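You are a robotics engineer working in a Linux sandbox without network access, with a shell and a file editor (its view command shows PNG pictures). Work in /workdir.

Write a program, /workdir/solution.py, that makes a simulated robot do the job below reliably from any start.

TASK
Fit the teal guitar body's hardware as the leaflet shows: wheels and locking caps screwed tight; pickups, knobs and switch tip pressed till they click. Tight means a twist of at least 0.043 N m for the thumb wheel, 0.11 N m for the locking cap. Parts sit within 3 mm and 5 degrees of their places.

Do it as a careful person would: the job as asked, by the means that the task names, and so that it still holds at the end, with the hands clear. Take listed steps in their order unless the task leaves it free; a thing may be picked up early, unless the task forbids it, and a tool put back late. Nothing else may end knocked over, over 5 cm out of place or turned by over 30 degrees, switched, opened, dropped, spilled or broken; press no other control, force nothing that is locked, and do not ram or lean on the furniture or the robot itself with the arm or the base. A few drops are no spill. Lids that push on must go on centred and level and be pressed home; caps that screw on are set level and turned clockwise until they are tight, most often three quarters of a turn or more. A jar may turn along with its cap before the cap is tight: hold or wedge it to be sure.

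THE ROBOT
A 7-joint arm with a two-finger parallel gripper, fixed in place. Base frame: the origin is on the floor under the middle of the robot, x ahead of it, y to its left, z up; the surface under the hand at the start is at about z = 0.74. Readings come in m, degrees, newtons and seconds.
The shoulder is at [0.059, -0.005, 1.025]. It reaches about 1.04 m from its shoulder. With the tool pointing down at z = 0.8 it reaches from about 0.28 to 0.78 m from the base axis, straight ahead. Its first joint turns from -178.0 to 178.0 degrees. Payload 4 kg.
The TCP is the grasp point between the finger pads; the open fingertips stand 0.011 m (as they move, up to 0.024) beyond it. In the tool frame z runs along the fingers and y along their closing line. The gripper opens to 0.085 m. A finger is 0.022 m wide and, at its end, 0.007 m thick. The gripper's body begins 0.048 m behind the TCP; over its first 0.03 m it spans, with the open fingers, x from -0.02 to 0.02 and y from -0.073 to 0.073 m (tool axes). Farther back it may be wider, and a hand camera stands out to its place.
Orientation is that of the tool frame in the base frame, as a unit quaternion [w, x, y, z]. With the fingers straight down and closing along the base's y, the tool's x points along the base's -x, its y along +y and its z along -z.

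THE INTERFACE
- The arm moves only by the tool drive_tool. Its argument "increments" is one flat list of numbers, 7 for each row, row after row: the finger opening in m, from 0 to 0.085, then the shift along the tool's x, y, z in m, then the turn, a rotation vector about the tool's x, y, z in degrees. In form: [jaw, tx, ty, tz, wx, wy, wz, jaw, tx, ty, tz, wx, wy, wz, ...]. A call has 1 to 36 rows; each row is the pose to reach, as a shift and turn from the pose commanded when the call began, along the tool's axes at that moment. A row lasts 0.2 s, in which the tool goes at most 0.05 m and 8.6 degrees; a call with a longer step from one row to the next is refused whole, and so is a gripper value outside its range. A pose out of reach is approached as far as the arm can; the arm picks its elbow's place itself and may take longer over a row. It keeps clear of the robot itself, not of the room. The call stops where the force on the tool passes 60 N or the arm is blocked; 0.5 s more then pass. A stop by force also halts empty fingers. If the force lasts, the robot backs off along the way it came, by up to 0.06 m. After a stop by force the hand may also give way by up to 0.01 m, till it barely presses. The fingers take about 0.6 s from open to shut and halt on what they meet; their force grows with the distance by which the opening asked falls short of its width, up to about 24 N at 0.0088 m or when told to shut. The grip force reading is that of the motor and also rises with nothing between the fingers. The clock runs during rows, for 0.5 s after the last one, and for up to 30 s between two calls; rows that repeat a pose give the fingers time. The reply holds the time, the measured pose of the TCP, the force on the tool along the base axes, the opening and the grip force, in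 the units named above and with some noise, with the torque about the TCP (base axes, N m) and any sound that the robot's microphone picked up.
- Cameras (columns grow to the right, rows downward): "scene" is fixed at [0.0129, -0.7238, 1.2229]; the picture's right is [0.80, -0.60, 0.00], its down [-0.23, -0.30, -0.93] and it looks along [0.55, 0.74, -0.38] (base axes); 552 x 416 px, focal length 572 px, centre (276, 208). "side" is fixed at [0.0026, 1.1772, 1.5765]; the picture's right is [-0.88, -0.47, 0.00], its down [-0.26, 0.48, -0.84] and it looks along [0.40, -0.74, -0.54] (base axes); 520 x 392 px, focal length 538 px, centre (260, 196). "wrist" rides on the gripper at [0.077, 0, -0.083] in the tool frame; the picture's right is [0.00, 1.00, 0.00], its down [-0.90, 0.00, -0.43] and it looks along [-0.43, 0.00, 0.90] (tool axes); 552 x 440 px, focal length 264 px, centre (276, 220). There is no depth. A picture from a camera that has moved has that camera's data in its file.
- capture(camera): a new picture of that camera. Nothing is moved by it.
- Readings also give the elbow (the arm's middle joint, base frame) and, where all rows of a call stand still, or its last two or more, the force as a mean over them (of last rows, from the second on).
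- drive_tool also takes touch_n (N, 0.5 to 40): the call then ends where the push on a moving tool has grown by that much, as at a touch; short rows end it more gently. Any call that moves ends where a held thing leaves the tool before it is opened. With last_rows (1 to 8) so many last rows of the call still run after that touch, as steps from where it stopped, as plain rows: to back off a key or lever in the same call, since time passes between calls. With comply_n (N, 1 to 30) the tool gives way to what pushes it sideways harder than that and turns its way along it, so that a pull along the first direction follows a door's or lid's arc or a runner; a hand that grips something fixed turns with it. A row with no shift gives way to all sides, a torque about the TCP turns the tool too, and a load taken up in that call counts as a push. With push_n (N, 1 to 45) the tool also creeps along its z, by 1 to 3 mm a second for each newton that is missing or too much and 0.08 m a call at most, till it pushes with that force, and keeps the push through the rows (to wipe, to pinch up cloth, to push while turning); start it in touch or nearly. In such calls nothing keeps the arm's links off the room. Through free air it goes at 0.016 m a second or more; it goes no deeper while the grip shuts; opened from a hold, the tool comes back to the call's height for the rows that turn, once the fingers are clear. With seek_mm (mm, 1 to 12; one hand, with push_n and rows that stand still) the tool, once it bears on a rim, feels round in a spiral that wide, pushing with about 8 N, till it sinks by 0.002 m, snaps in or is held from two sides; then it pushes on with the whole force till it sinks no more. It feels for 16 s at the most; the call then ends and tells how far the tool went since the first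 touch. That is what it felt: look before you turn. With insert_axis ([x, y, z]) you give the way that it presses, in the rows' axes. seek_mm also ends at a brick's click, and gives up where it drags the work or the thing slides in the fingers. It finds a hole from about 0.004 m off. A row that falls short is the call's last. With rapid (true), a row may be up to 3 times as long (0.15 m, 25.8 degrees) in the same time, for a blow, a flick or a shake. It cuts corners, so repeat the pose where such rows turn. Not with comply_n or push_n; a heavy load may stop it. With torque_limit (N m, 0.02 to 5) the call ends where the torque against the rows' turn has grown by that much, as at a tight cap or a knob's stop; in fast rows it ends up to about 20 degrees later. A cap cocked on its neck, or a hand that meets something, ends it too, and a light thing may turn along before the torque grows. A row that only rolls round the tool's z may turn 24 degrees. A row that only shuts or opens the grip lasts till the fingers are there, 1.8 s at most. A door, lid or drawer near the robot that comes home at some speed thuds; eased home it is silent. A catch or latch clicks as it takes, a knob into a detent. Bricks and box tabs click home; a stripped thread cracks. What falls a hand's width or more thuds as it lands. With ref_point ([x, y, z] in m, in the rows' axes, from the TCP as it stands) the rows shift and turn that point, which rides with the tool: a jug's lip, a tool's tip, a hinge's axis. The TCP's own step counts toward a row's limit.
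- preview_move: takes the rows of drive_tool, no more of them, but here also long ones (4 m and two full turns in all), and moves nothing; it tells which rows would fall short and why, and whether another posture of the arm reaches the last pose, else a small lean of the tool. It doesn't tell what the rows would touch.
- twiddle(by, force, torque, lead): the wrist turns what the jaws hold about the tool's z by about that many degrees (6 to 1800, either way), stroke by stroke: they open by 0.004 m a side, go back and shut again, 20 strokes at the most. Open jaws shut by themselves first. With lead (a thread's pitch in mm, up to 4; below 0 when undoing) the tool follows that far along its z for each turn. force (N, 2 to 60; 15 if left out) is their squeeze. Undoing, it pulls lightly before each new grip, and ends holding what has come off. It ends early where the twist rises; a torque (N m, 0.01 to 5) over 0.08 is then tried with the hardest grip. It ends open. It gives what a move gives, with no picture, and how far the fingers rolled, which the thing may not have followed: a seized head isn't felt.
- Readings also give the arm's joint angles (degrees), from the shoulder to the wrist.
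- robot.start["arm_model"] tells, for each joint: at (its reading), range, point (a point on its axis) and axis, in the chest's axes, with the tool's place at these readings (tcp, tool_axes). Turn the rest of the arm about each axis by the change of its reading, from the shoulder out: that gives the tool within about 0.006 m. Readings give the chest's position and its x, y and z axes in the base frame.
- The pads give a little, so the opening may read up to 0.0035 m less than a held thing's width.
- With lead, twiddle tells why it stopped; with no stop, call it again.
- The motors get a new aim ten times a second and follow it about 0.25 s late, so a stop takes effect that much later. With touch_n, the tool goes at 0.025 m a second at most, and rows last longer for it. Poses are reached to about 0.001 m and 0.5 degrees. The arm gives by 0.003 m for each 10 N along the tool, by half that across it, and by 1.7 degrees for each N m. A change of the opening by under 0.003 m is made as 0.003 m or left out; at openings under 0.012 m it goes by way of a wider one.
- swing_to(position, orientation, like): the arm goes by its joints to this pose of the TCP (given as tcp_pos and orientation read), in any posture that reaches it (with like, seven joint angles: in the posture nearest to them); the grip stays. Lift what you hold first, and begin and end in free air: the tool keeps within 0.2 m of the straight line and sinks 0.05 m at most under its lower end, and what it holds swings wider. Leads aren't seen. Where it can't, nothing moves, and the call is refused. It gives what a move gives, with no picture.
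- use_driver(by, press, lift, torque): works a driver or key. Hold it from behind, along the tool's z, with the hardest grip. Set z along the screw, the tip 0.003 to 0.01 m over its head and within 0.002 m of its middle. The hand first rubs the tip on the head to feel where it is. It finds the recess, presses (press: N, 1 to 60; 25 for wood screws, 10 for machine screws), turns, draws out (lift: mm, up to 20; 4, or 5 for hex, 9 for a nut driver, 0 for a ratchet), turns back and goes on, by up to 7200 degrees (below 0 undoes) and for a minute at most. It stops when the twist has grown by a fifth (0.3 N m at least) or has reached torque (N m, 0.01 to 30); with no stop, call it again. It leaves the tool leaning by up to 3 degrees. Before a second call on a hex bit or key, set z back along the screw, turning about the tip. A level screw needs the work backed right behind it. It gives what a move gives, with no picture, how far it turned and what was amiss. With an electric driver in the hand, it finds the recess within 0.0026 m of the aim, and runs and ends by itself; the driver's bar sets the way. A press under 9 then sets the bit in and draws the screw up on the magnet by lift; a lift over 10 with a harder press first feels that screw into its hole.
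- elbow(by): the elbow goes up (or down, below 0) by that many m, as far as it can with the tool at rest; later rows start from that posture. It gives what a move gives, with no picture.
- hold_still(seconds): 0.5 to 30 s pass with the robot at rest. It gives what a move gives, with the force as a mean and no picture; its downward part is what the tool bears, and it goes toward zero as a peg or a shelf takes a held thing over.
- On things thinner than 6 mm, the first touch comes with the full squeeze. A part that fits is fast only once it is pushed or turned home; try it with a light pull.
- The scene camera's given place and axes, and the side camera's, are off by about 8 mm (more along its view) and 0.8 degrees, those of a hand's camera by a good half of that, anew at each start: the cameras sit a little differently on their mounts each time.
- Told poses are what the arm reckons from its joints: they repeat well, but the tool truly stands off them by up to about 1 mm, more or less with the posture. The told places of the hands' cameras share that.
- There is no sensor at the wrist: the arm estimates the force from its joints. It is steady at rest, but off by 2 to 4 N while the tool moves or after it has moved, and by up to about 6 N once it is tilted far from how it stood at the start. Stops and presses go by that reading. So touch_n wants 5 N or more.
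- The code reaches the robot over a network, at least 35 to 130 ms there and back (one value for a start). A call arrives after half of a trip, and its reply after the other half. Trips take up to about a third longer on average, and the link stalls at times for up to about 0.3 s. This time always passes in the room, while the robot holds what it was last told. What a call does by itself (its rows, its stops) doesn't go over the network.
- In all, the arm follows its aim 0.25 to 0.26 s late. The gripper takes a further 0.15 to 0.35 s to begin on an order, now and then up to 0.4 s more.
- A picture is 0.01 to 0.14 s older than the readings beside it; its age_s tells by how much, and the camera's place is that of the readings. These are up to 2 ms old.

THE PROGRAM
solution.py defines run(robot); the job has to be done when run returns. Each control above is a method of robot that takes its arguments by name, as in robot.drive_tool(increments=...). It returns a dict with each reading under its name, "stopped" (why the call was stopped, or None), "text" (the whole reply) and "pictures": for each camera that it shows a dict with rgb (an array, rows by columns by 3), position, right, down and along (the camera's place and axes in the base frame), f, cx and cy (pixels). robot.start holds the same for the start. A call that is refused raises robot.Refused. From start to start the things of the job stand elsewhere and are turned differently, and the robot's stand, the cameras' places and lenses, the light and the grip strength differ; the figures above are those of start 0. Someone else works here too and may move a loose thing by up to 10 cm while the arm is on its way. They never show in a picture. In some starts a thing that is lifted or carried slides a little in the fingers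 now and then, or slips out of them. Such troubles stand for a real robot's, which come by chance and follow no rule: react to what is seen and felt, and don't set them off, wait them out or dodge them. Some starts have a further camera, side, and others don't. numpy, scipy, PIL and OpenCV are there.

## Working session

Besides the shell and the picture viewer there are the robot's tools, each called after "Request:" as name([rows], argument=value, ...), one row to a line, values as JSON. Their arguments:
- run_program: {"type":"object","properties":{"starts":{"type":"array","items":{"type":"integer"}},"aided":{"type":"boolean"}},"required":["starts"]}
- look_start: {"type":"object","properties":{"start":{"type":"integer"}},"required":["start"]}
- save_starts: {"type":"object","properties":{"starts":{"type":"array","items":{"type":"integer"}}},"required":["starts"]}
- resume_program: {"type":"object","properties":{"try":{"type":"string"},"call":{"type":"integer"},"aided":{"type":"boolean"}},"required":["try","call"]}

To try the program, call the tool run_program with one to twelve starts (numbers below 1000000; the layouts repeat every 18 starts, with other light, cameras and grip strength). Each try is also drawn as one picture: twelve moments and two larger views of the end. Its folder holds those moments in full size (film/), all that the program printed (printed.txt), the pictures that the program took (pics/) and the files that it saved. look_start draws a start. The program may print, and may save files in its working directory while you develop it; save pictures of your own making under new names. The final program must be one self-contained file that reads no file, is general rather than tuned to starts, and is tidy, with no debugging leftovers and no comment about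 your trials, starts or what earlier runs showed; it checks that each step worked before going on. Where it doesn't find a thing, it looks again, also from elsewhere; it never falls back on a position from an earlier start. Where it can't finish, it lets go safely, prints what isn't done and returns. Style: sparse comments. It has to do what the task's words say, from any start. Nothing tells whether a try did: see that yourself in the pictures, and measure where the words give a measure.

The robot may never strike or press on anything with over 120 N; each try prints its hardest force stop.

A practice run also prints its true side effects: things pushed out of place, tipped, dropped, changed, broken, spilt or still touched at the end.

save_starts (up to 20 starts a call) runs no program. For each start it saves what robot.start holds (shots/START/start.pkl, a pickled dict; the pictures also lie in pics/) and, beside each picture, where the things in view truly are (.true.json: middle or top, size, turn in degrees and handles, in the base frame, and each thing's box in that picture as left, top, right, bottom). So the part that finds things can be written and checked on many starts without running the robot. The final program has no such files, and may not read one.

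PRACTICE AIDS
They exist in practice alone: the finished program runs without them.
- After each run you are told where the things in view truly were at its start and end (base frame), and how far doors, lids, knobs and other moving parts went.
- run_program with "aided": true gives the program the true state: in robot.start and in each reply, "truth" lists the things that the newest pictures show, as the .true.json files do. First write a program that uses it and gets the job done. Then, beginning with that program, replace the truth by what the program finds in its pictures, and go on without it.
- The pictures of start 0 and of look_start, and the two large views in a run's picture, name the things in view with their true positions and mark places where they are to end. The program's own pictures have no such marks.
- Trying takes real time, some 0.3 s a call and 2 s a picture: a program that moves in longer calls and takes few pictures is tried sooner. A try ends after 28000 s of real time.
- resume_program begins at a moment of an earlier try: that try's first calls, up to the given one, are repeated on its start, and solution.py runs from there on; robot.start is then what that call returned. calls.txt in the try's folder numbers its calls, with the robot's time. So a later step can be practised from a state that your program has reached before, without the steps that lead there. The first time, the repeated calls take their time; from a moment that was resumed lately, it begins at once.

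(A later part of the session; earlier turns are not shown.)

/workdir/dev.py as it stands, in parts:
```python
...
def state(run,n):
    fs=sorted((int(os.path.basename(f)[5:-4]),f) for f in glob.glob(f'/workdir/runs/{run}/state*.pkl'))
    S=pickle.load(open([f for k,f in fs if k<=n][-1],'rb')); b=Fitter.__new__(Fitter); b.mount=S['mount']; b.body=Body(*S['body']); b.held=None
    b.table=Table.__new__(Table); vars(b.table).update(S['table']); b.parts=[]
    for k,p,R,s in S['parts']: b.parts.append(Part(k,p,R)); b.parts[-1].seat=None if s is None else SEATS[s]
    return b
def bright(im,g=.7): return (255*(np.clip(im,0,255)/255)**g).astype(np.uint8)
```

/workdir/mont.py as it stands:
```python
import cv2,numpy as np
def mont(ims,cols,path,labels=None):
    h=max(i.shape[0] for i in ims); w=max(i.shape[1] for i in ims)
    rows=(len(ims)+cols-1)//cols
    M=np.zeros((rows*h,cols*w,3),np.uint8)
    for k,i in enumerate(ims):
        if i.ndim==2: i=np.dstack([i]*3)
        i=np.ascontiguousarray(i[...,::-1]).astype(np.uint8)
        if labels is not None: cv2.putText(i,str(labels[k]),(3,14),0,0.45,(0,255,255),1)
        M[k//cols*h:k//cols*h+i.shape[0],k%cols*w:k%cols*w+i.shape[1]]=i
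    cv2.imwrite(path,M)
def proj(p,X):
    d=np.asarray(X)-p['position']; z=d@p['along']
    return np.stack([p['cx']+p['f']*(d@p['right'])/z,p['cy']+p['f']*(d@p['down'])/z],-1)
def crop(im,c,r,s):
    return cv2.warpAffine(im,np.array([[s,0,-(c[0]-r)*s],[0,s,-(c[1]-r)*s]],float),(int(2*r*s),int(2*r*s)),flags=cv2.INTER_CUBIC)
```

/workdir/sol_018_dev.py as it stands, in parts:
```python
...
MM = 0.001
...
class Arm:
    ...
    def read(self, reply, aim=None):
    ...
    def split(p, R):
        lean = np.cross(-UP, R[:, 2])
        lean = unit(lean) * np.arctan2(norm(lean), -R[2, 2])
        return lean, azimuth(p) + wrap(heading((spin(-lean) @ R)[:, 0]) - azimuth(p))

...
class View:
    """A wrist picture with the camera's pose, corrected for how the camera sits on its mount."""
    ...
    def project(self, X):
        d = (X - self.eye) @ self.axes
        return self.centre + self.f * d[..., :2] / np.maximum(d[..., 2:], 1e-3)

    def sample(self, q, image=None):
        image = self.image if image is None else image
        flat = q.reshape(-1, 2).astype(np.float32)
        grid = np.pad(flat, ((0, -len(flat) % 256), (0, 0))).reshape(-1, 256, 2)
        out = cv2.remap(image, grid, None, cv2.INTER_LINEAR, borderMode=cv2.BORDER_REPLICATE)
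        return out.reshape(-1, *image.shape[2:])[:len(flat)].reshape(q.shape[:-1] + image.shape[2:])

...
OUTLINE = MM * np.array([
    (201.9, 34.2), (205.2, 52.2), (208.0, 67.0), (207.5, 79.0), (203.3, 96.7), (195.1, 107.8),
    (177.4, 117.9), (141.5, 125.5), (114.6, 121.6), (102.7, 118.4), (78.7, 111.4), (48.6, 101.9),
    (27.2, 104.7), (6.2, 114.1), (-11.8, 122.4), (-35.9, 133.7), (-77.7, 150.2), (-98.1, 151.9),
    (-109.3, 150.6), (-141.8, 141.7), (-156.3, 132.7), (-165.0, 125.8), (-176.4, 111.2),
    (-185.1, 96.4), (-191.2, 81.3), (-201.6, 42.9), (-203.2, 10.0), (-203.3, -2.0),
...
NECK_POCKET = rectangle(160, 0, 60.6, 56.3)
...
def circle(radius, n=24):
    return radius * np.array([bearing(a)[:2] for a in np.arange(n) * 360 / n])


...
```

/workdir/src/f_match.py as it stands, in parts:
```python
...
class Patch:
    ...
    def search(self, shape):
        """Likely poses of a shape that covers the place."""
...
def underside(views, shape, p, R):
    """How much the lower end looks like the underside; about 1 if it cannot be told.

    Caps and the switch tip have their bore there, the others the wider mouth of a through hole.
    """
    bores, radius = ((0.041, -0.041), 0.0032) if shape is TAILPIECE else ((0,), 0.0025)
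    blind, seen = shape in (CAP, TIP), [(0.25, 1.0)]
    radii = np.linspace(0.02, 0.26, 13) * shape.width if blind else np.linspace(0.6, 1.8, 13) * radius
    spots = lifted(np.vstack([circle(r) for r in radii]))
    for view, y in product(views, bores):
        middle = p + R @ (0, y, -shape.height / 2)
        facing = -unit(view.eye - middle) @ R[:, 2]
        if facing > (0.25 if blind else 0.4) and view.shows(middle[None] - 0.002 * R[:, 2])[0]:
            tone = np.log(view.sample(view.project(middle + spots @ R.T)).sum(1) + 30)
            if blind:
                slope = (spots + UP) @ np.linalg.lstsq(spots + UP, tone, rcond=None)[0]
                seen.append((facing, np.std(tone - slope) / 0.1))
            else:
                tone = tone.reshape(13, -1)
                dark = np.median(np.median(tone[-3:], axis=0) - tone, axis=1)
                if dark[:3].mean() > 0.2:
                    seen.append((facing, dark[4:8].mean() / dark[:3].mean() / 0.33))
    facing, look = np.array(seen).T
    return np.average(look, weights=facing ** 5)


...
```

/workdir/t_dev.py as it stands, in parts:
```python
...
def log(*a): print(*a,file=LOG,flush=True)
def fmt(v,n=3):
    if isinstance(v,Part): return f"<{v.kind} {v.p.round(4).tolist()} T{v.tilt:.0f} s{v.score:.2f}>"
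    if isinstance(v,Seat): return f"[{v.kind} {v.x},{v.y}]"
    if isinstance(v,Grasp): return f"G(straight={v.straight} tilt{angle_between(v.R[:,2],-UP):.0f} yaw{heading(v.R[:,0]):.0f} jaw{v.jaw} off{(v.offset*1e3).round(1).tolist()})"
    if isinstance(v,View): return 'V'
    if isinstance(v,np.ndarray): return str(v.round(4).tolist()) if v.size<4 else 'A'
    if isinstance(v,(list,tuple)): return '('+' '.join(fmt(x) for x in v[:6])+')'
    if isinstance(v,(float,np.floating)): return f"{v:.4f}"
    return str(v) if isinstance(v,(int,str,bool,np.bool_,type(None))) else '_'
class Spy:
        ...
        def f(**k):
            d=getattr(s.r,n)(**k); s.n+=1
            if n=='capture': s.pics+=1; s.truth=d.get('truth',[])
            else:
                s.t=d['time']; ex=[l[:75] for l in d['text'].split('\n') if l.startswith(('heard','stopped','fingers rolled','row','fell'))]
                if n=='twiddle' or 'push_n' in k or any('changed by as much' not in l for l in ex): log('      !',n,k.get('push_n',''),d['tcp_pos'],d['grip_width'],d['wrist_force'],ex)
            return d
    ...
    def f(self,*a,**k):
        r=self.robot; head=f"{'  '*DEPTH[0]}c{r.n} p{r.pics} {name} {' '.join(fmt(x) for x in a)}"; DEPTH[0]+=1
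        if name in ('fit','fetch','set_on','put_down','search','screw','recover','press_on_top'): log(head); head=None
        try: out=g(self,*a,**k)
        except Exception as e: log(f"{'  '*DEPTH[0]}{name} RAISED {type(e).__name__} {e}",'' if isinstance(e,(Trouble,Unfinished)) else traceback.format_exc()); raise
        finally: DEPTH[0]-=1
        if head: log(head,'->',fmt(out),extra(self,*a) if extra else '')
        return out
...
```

```bash
cd /workdir && sed -n '/fit \[switch tip/,$p' runs/019_start1804/log.txt | cut -c1-200 | sed -E 's/^ +//; s/straight=//; s/switch tip/tip/; s/ j\[.*//' | awk '!/-> \(\) $/ || ++n<6' | head -100
```

```text
c1607 p460 fit [tip 154,84]
c1607 p460 fetch tip
c1611 p461 feel_down [0.5331, -0.3656, 0.7763] 0.0040 7 -> 0.0004 
c1607 p460 pick <tip [0.5331, -0.3656, 0.7575] T0 s0.67> G(True tilt0 yaw-41 jaw0.026 off[0.0, 0.0, 18.8]) -> True w0.0117
c1613 p461 set_on [tip 154,84]
c1613 p461 look_in_hand  -> (V 0.0001 0.7772) 
! drive_tool  [0.5939, -0.2461, 0.8212] 0.0 [-0.5, 0.1, 0.3] ['stopped in row 11: the held thing left the tool; the commanded pose is now ']
set_on RAISED Trouble stopped in row 11: the held thing left the tool 
c1616 p462 recover 
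c1618 p462 fetch tip
c1618 p462 look_at [0.5941, -0.2463, 0.747] -> () 
c1630 p466 search _ [0.5941, -0.2463, 0.747]
c1630 p466 rise  -> None 
c1630 p466 map_table  -> None (None, '[0.546, -0.0185, 0.7815]', [-0.1, 0.6, 8.2, -11.5, -2.5, 5.0])
c1687 p484 look_at [0.5325, -0.233, 0.751] 0.0000 -> (<tip [0.5295, -0.2311, 0.7458] T89 s0.65>) 
c1715 p493 feel_down [0.5301, -0.2348, 0.7666] 0.0040 7 -> 0.0190 
c1711 p492 pick <tip [0.5295, -0.2311, 0.7458] T89 s0.65> G(False tilt10 yaw-89 jaw0.031 off[-0.0, -0.0, 21.1]) -> False w0.0308
c1717 p493 look_at [0.5295, -0.2311, 0.7458] -> (<tip [0.5296, -0.2311, 0.7461] T88 s0.65>) 
c1745 p502 feel_down [0.5304, -0.2348, 0.7669] 0.0040 7 -> 0.0190 
c1741 p501 pick <tip [0.5296, -0.2311, 0.7461] T88 s0.65> G(False tilt10 yaw91 jaw0.031 off[0.0, -0.0, 21.1]) -> False w0.0308
c1747 p502 rise  -> None 
c1749 p502 look_at [0.5296, -0.2311, 0.7461] -> (<tip [0.5296, -0.231, 0.746] T89 s0.65>) 
c1777 p511 feel_down [0.5304, -0.2414, 0.767] 0.0040 7 -> 0.0111 
c1773 p510 pick <tip [0.5296, -0.231, 0.746] T89 s0.65> G(False tilt36 yaw-90 jaw0.031 off[4.0, 0.0, 23.1]) -> False w0.0312
c1779 p511 look_at [0.5296, -0.231, 0.746] -> (<tip [0.5296, -0.2311, 0.7459] T88 s0.66>) 
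c1807 p520 feel_down [0.5286, -0.2372, 0.7684] 0.0040 7 -> 0.0090 
c1803 p519 pick <tip [0.5296, -0.2311, 0.7459] T88 s0.66> G(False tilt15 yaw0 jaw0.018 off[1.0, -0.0, 23.3]) -> False w0.0176
c1809 p520 look_at [0.5296, -0.2311, 0.7459] -> (<tip [0.5295, -0.2311, 0.746] T90 s0.64>) 
c1837 p529 feel_down [0.5299, -0.2415, 0.767] 0.0040 7 -> 0.0102 
c1833 p528 pick <tip [0.5295, -0.2311, 0.746] T90 s0.64> G(False tilt36 yaw91 jaw0.031 off[-4.0, 0.0, 23.1]) -> False w0.0304
c1839 p529 rise  -> None 
c1841 p529 look_at [0.5295, -0.2311, 0.746] -> (<tip [0.5294, -0.231, 0.746] T90 s0.64>) 
c1869 p538 feel_down [0.5286, -0.2371, 0.7685] 0.0040 7 -> 0.0089 
c1865 p537 pick <tip [0.5294, -0.231, 0.746] T90 s0.64> G(False tilt15 yaw-178 jaw0.018 off[-1.0, -0.0, 23.3]) -> False w0.018
c1871 p538 rise  -> None 
c1873 p538 look_at [0.5294, -0.231, 0.746] -> (<tip [0.5295, -0.2312, 0.746] T90 s0.64>) 
c1901 p547 feel_down [0.5296, -0.2349, 0.7668] 0.0040 7 -> 0.0185 
c1897 p546 pick <tip [0.5295, -0.2312, 0.746] T90 s0.64> G(False tilt10 yaw-88 jaw0.031 off[-0.0, -0.0, 21.1]) -> False w0.0317
c1903 p547 look_at [0.5295, -0.2312, 0.746] -> (<tip [0.5295, -0.2312, 0.7462] T89 s0.67>) 
c1931 p556 feel_down [0.5301, -0.2348, 0.767] 0.0040 7 -> 0.0188 
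c1927 p555 pick <tip [0.5295, -0.2312, 0.7462] T89 s0.67> G(False tilt10 yaw91 jaw0.031 off[0.0, -0.0, 21.1]) -> False w0.0317
c1933 p556 rise  -> None 
c1935 p556 look_at [0.5295, -0.2312, 0.7462] -> (<tip [0.5295, -0.2312, 0.7459] T88 s0.65>) 
c1963 p565 feel_down [0.5306, -0.2415, 0.767] 0.0040 7 -> 0.0107 
c1959 p564 pick <tip [0.5295, -0.2312, 0.7459] T88 s0.65> G(False tilt36 yaw-89 jaw0.031 off[4.0, 0.0, 23.1]) -> False w0.0312
c1965 p565 look_at [0.5295, -0.2312, 0.7459] -> (<tip [0.5294, -0.2311, 0.746] T90 s0.62>) 
c1993 p574 feel_down [0.5285, -0.2372, 0.7685] 0.0040 7 -> 0.0088 
c1989 p573 pick <tip [0.5294, -0.2311, 0.746] T90 s0.62> G(False tilt15 yaw1 jaw0.018 off[1.0, 0.0, 23.3]) -> False w0.018
c1995 p574 look_at [0.5294, -0.2311, 0.746] -> (<tip [0.5295, -0.2312, 0.746] T91 s0.64>) 
c2023 p583 feel_down [0.5296, -0.2415, 0.7671] 0.0040 7 -> 0.0103 
c2019 p582 pick <tip [0.5295, -0.2312, 0.746] T91 s0.64> G(False tilt36 yaw93 jaw0.031 off[-4.0, 0.0, 23.1]) -> False w0.0308
c2025 p583 rise  -> None 
c2027 p583 look_at [0.5295, -0.2312, 0.746] -> (<tip [0.5294, -0.2311, 0.7459] T90 s0.63>) 
c2055 p592 feel_down [0.5286, -0.2372, 0.7685] 0.0040 7 -> 0.0089 
c2051 p591 pick <tip [0.5294, -0.2311, 0.7459] T90 s0.63> G(False tilt15 yaw-179 jaw0.018 off[-1.0, -0.0, 23.3]) -> False w0.018
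c2057 p592 rise  -> None 
c2059 p592 look_at [0.5294, -0.2311, 0.7459] -> (<tip [0.5294, -0.2311, 0.7459] T89 s0.66>) 
c2087 p601 feel_down [0.5301, -0.2348, 0.7667] 0.0040 7 -> 0.0189 
c2083 p600 pick <tip [0.5294, -0.2311, 0.7459] T89 s0.66> G(False tilt10 yaw-88 jaw0.031 off[-0.0, -0.0, 21.1]) -> False w0.0308
c2089 p601 look_at [0.5294, -0.2311, 0.7459] -> (<tip [0.5295, -0.2312, 0.7459] T89 s0.62>) 
c2117 p610 feel_down [0.5299, -0.2348, 0.7667] 0.0040 7 -> 0.0185 
c2113 p609 pick <tip [0.5295, -0.2312, 0.7459] T89 s0.62> G(False tilt10 yaw92 jaw0.031 off[0.0, -0.0, 21.1]) -> False w0.0317
c2119 p610 rise  -> None 
c2121 p610 look_at [0.5295, -0.2312, 0.7459] -> (<tip [0.5296, -0.2311, 0.7461] T89 s0.69>) 
c2149 p619 feel_down [0.5303, -0.2415, 0.7671] 0.0040 7 -> 0.0103 
c2145 p618 pick <tip [0.5296, -0.2311, 0.7461] T89 s0.69> G(False tilt36 yaw-89 jaw0.031 off[4.0, -0.0, 23.1]) -> False w0.0312
c2151 p619 look_at [0.5296, -0.2311, 0.7461] -> (<tip [0.5295, -0.2312, 0.7462] T88 s0.65>) 
c2179 p628 feel_down [0.5285, -0.2372, 0.7688] 0.0040 7 -> 0.0087 
c2175 p627 pick <tip [0.5295, -0.2312, 0.7462] T88 s0.65> G(False tilt15 yaw0 jaw0.018 off[1.0, 0.0, 23.3]) -> False w0.0185
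fetch RAISED Unfinished the tip could not be picked up 
fit RAISED Unfinished the tip could not be picked up 
c2181 p628 recover 
c2182 p628 rise  -> None 
END 2184 628 3561.4 2685
```

```bash
cd /workdir && python3 - <<'E'
import cv2,glob,numpy as np
def pics(run,lo,hi):
    return [f for f in sorted(glob.glob(f'runs/{run}/pics/*_wrist.png'),key=lambda f:int(f.split('/')[-1].split('_')[0])) if lo<=int(f.split('/')[-1].split('_')[0])<=hi]
a=pics('019_start1803',592,604)[:3]; b=pics('019_start1804',1687,1700)[:3]
print(a,b)
cv2.imwrite('v/a.png',np.vstack([np.hstack([cv2.imread(f)[:380] for f in x]) for x in (a,b)]))
E
```

```text
['runs/019_start1803/pics/600_wrist.png', 'runs/019_start1803/pics/603_wrist.png'] ['runs/019_start1804/pics/1690_wrist.png', 'runs/019_start1804/pics/1693_wrist.png', 'runs/019_start1804/pics/1696_wrist.png']Traceback (most recent call last):
  File "<stdin>", line 6, in <module>
    return _nx.concatenate(arrs, 0, dtype=dtype, casting=casting)
           ~~~~~~~~~~~~~~~^^^^^^^^^^^^^^^^^^^^^^^^^^^^^^^^^^^^^^^
ValueError: all the input array dimensions except for the concatenation axis must match exactly, but along dimension 1, the array at index 0 has size 1104 and the array at index 1 has size 1656
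```

View /workdir/v/a.png

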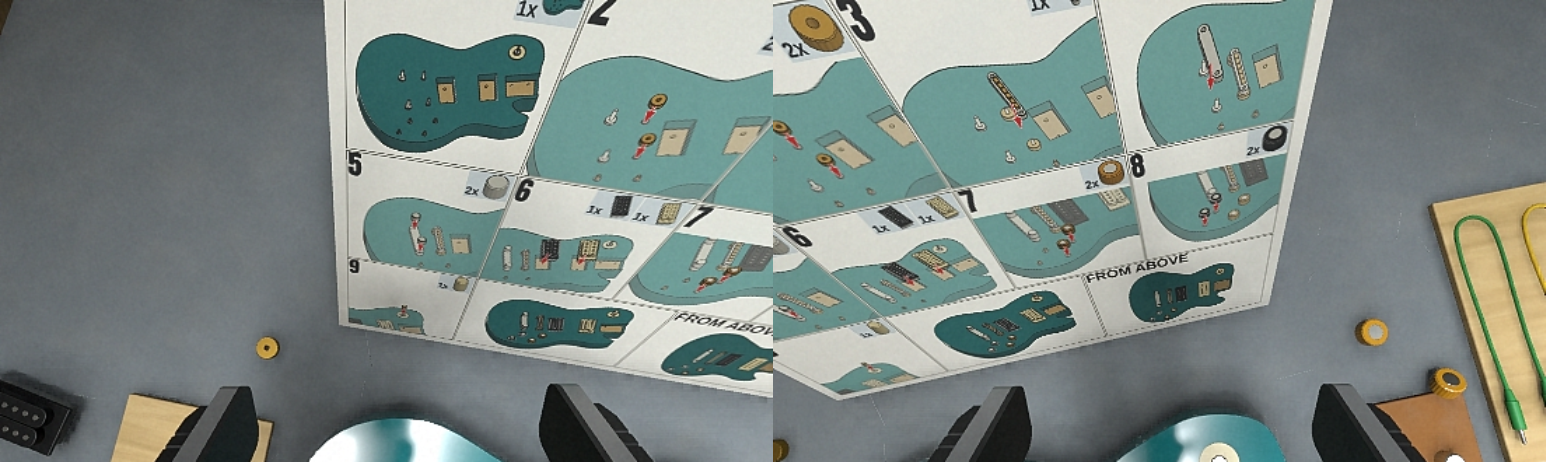

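```bash
cd /workdir && cat > pv.py <<'E'
import cv2,glob,numpy as np,sys
def pics(run,lo,hi):
    n=lambda f:int(f.split('/')[-1].split('_')[0])
    return [f for f in sorted(glob.glob(f'runs/{run}/pics/*_wrist.png'),key=n) if lo<=n(f)<=hi]
def mont(fs,cols=3,h=380,s=1):
    ims=[cv2.resize(cv2.imread(f)[:h],None,fx=s,fy=s,interpolation=cv2.INTER_AREA) for f in fs]
    while len(ims)%cols: ims.append(0*ims[0])
    cv2.imwrite('v/a.png',np.vstack([np.hstack(ims[i:i+cols]) for i in range(0,len(ims),cols)]))
E
python3 -c "
from pv import *
a=pics('019_start1803',600,604)+pics('019_start1803',661,673)[:1]; b=pics('019_start1804',1687,1700)[:3]
print(a,b); mont(a+b)"; ls runs/019_start1803/pics/*.png | sed 's/.*\///; s/_wrist.png//' | sort -n | tr '\n' ' ' | cut -c1-1500
```

```text
['runs/019_start1803/pics/600_wrist.png', 'runs/019_start1803/pics/603_wrist.png', 'runs/019_start1803/pics/661_wrist.png'] ['runs/019_start1804/pics/1690_wrist.png', 'runs/019_start1804/pics/1693_wrist.png', 'runs/019_start1804/pics/1696_wrist.png']
000 000_scene.png 000_side.png 006 010 013 016 020 023 027 030 033 037 040 044 047 051 054 058 061 065 070 073 077 080 084 087 091 094 098 101 105 109 112 116 119 123 126 130 133 137 140 144 147 151 154 157 161 164 168 171 174 178 181 184 188 191 195 198 201 205 208 211 214 218 221 224 227 231 234 237 240 244 247 250 253 257 260 263 266 270 273 276 279 285 288 291 294 297 301 311 314 318 321 324 329 333 349 352 355 358 364 367 370 373 376 379 382 385 388 391 394 398 401 404 407 410 413 416 420 424 427 430 433 438 441 457 460 463 466 471 476 480 496 499 502 505 511 516 519 526 529 532 535 541 546 549 564 567 571 574 577 582 585 600 603 606 609 613 623 626 629 632 635 640 646 649 652 655 661 664 667 670 673 676 679 682 685 688 691 694 697 700 703 706 709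 712 717 720 723 726 729 732 735 738 741 744 747 750 753 756 759 762 766 769 772 775 778 781 784 787 792 795 798 801 804 807 810 813 816 819 822 825 828 831 835 838 841 844 848 851 854 857 860 863 866 869 872 875 878 881 885 888 891 894 897 900 903 906 909 912 915 918 921 924 927 930 933 936 939 942 948 951 954 957 960 963 966 969 972 975 978 981 984 987 990 993 996 999 1003 1006 1009 1012 1016 1019 1022 1025 1028 1031 1034 1037 1040 1043 1046 1049 1052 1055 1058 1061 1064 1067 1070 1073 1077 1080 1083 1086 1089 1092 1095 1098 1101 1104 1107 1110 1113 1116 1119 1122 1125 1128 1131 1134 1138 1141 1144 1147 1150 1153 1156 1159 1162 1165 1168 1171 1176 1179 1182 1185 1188 1191 1194 1197 1200 1203 1206 1209 1212 1215 1218 1221 1225 
```

View /workdir/v/a.png

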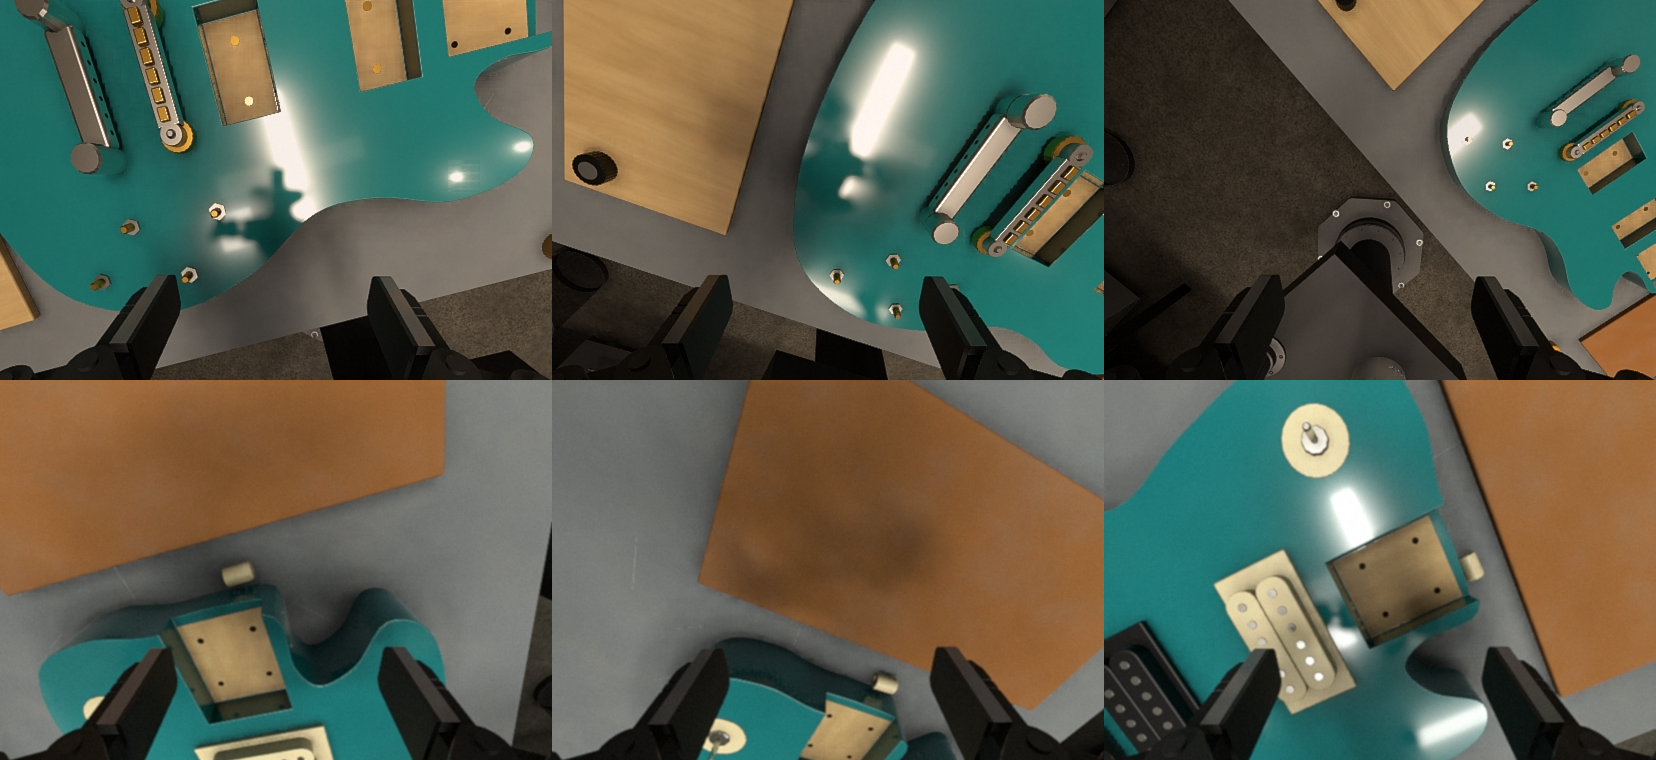

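```bash
cd /workdir && cat >> pv.py <<'E'
def byp(run,lo,hi):
    return pics(run,1,1e9)[lo:hi]
E
python3 -c "
from pv import *
a=byp('019_start1803',162,166)+byp('019_start1803',184,186)
print(a); mont(a)"; sed -n 588,596p runs/019_start1803/calls.txt | cut -c1-150
```

```text
['runs/019_start1803/pics/646_wrist.png', 'runs/019_start1803/pics/649_wrist.png', 'runs/019_start1803/pics/652_wrist.png', 'runs/019_start1803/pics/655_wrist.png', 'runs/019_start1803/pics/717_wrist.png', 'runs/019_start1803/pics/720_wrist.png']
588 1210.4 s drive_tool
589 1210.5 s capture
590 1212.2 s drive_tool
591 1214.0 s drive_tool
592 1215.0 s drive_tool
593 1218.5 s drive_tool
594 1219.3 s drive_tool
595 1219.3 s capture
596 1221.5 s drive_tool
```

View /workdir/v/a.png

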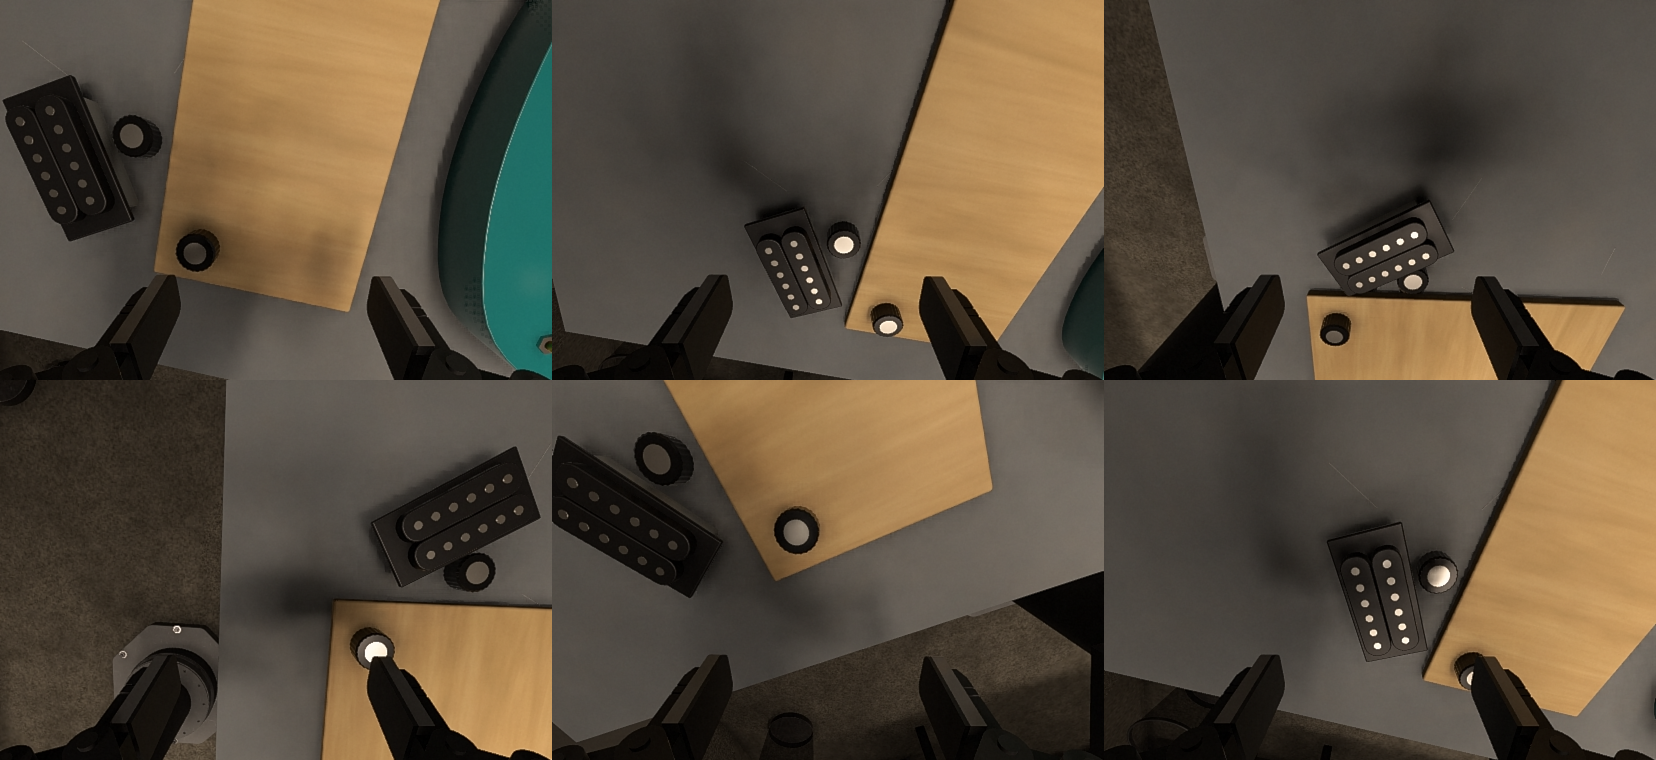

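```bash
cd /workdir && cat dev.py | head -50; cat ds.py | head -40; ls runs/019_start1804/*.pkl | tr '\n' ' '
```

```text
import pickle,glob,time,sys
from mont import mont,crop
exec('\n\n'.join(open(f).read() for f in sorted(glob.glob('/workdir/src/*.py'))))
def data(s): return pickle.load(open(glob.glob(f'/workdir/runs/00[56]_start{s}/data.pkl')[0],'rb'))
import json,os
def pics(run,lo=0,hi=99999):
    out=[]
    for f in sorted(glob.glob(f'/workdir/runs/{run}/pics/*_wrist.json'),key=lambda f:int(os.path.basename(f).split('_')[0]))[1:][lo:hi]:
        d=json.load(open(f)); d['rgb']=cv2.imread(f[:-4]+'png')[...,::-1].copy(); out.append(d)
    return out
def state(run,n):
    fs=sorted((int(os.path.basename(f)[5:-4]),f) for f in glob.glob(f'/workdir/runs/{run}/state*.pkl'))
    S=pickle.load(open([f for k,f in fs if k<=n][-1],'rb')); b=Fitter.__new__(Fitter); b.mount=S['mount']; b.body=Body(*S['body']); b.held=None
    b.table=Table.__new__(Table); vars(b.table).update(S['table']); b.parts=[]
    for k,p,R,s in S['parts']: b.parts.append(Part(k,p,R)); b.parts[-1].seat=None if s is None else SEATS[s]
    return b
def bright(im,g=.7): return (255*(np.clip(im,0,255)/255)**g).astype(np.uint8)
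from dev import *
import re
cv2.setNumThreads(1)
SHP={'thumb wheel':'WHEEL','locking cap':'CAP','saddle bridge':'BRIDGE','stop tailpiece':'TAILPIECE','guitar pickup':'PICKUP','volume knob':'KNOB','tone knob':'KNOB','switch tip':'TIP'}
def truth(run):
    s=int(run.split('start')[1])%18; T=[]
    for f in glob.glob(f'/workdir/shots/{s}/pics/*.true.json'):
        for t in json.load(open(f))['things']:
            if t['name'] in SHP and all(norm(np.array(t['centre'])-u['centre'])>.002 for u in T): T.append(t)
    return T
def looks(run,upto=' fit '):
    L=[]; lines=open(f'/workdir/runs/{run}/log.txt').read().split('\n')
    for i,l in enumerate(lines):
        if upto and upto in l: break
        m=re.match(r' *c(\d+) p(\d+) look_at (\[[^]]*\])',l)
        if m:
            nx=[int(re.search(r'c\d+ p(\d+)',x).group(1)) for x in lines[i+1:i+12] if re.search(r'c\d+ p(\d+)',x)]
            if nx and 1<nx[0]-int(m.group(2))<11: L.append((int(m.group(1)),int(m.group(2)),nx[0],np.array(eval(m.group(3))),l))
    return L
if __name__=='__main__':
  for run in sys.argv[1:]:
    F=state(run,110); G=F.table.heights(F.body); floor=cv2.erode(G,disc(.0045)); out=[]
    for c,lo,hi,tg,l in looks(run)[:45]:
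        vs=[View(q,F.mount) for q in pics(run,lo,min(hi,lo+5))]; P=Patch(vs,tg,float(read_map(G,tg)))
        for v in vs: v.scene=floor
        out.append((lo,min(hi,lo+5),tg,{n:P.search(globals()[n]) for n in set(SHP.values())}))
    pickle.dump(out,open(f'runs/{run}/cands.pkl','wb')); print(run,len(out),flush=True)
runs/019_start1804/state1104.pkl runs/019_start1804/state1131.pkl runs/019_start1804/state1160.pkl runs/019_start1804/state1223.pkl runs/019_start1804/state1297.pkl runs/019_start1804/state1377.pkl runs/019_start1804/state1429.pkl runs/019_start1804/state1457.pkl runs/019_start1804/state1487.pkl runs/019_start1804/state1524.pkl runs/019_start1804/state1570.pkl runs/019_start1804/state1607.pkl runs/019_start1804/state1687.pkl runs/019_start1804/state375.pkl runs/019_start1804/state528.pkl runs/019_start1804/state753.pkl runs/019_start1804/state78.pkl runs/019_start1804/state837.pkl runs/019_start1804/state903.pkl runs/019_start1804/state986.pkl 
```

```bash
cd /workdir && export OMP_NUM_THREADS=1 OPENBLAS_NUM_THREADS=1; cat > t41.py <<'E'
from dev import *
run='019_start1804'; F=state(run,1700); B=F.body
vs=[View(q,F.mount) for q in pics(run,484,492)]
S=5 # px per mm
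xs,ys=np.arange(125,225,1/S),np.arange(-70,70,1/S)
out=[]
for k,z in ((0,0),(2,0),(3,0),(0,-42),(1,-42),(4,-42)):
    v=vs[k]; X,Y=np.meshgrid(xs,ys,indexing='ij')
    P=B.p+MM*np.dstack([X,Y,np.full(X.shape,z)])@B.R.T
    im=bright(v.sample(v.project(P)))[...,::-1].copy()
    px=lambda Q:np.round((Q[:,::-1]/MM-(ys[0],xs[0]))*S).astype(np.int32)
    cv2.polylines(im,[px(OUTLINE),px(NECK_POCKET)],True,(0,0,255),1)
    for x in range(130,225,10):
        cv2.putText(im,str(x),(0,int((x-125)*S)+4),0,.4,(0,255,255))
        for y in range(-60,70,10): cv2.circle(im,(int((y+70)*S),int((x-125)*S)),1,(0,255,255),-1)
    out.append(im[150:])
cv2.imwrite('v/a.png',np.hstack([np.vstack(out[:3]),np.vstack(out[3:])]))
E
python3 t41.py
```

```text
(no output)
```

View /workdir/v/a.png

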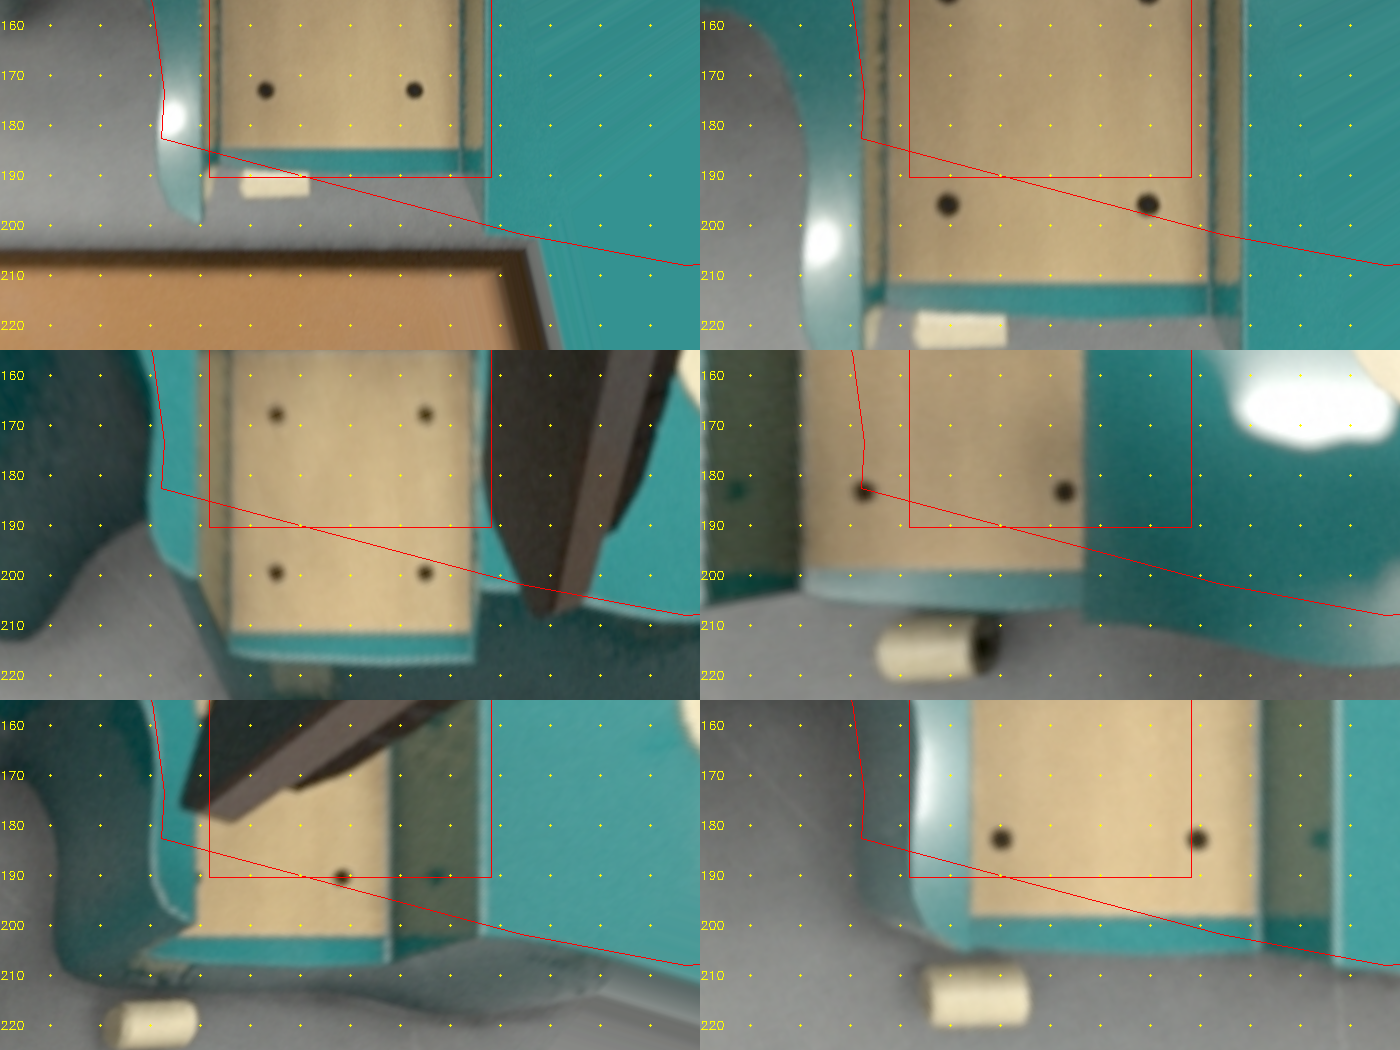

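```bash
cd /workdir && cat > t42.py <<'E'
import re,glob,numpy as np
H={'thumb wheel':.004,'locking cap':.007,'volume knob':.007,'tone knob':.007}
R=[]
for run in sorted(glob.glob('runs/01[789]_start*')):
    L=open(run+'/log.txt').read(); m=re.search(r"map_table  -> None \(None, '\[[^,]*, [^,]*, ([^\]]*)\]', (\[[^]]*\])",L)
    if not m: continue
    e=[]
    for k,z in re.findall(r'look_at.*-> \(<([a-z ]+) \[[^,]*, [^,]*, ([^\]]*)\] T0',L.split(' fit [')[0]):
        if k in H:
            d=float(z)-H[k]-.74; e.append(d if d<.0045 else d-.009)
    R.append((float(m.group(1))-.782,np.median(e),np.std(e),eval(m.group(2))[2]/1e3))
R=np.array(R)*1e3; print(R[np.argsort(R[:,0])].round(1).tolist()); print(np.polyfit(R[:,0],R[:,1],1),np.corrcoef(R.T)[0])
E
python3 t42.py
```

```text
[[-1.6, -1.0, 0.2, -2.5], [-1.5, -1.0, 0.2, 15.4], [-1.2, -0.5, 0.2, -1.7], [-1.1, -0.8, 0.1, -7.6], [-1.0, -1.2, 0.2, 10.4], [-1.0, -1.3, 0.2, 3.6], [-1.0, -0.5, 0.2, -7.2], [-1.0, -0.8, 0.1, -4.3], [-1.0, -0.5, 0.2, -5.0], [-0.9, -0.3, 0.2, -4.6], [-0.9, -0.7, 0.1, -9.5], [-0.9, -0.6, 0.2, -3.3], [-0.9, -0.8, 0.1, -1.6], [-0.8, -0.8, 0.2, -2.0], [-0.7, -0.9, 0.2, 8.4], [-0.7, -0.7, 0.1, -8.3], [-0.6, -0.2, 0.1, 1.9], [-0.6, -0.1, 0.0, -2.6], [-0.6, -0.2, 0.1, 3.9], [-0.6, -0.2, 0.1, 8.2], [-0.5, -0.4, 0.2, 6.8], [-0.5, -0.6, 0.2, 3.1], [-0.5, -0.6, 0.1, -8.2], [-0.5, -0.1, 0.1, 4.0], [-0.4, 0.1, 0.2, -1.5], [-0.4, -0.1, 0.1, -8.2], [-0.4, -0.2, 0.1, 1.0], [-0.4, 0.0, 0.1, -6.9], [-0.4, 0.0, 0.2, -7.1], [-0.3, 0.0, 0.2, -0.5], [-0.3, -0.3, 0.2, -0.8], [-0.2, 0.3, 0.1, 0.3], [-0.1, 0.3, 0.2, 3.1], [-0.1, 0.2, 0.1, -8.6], [0.0, 0.4, 0.1, 4.9], [0.0, 0.4, 0.2, -4.7]]
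[0.95610926 0.25178274] [ 1.          0.82584916 -0.20364924 -0.09739249]
```

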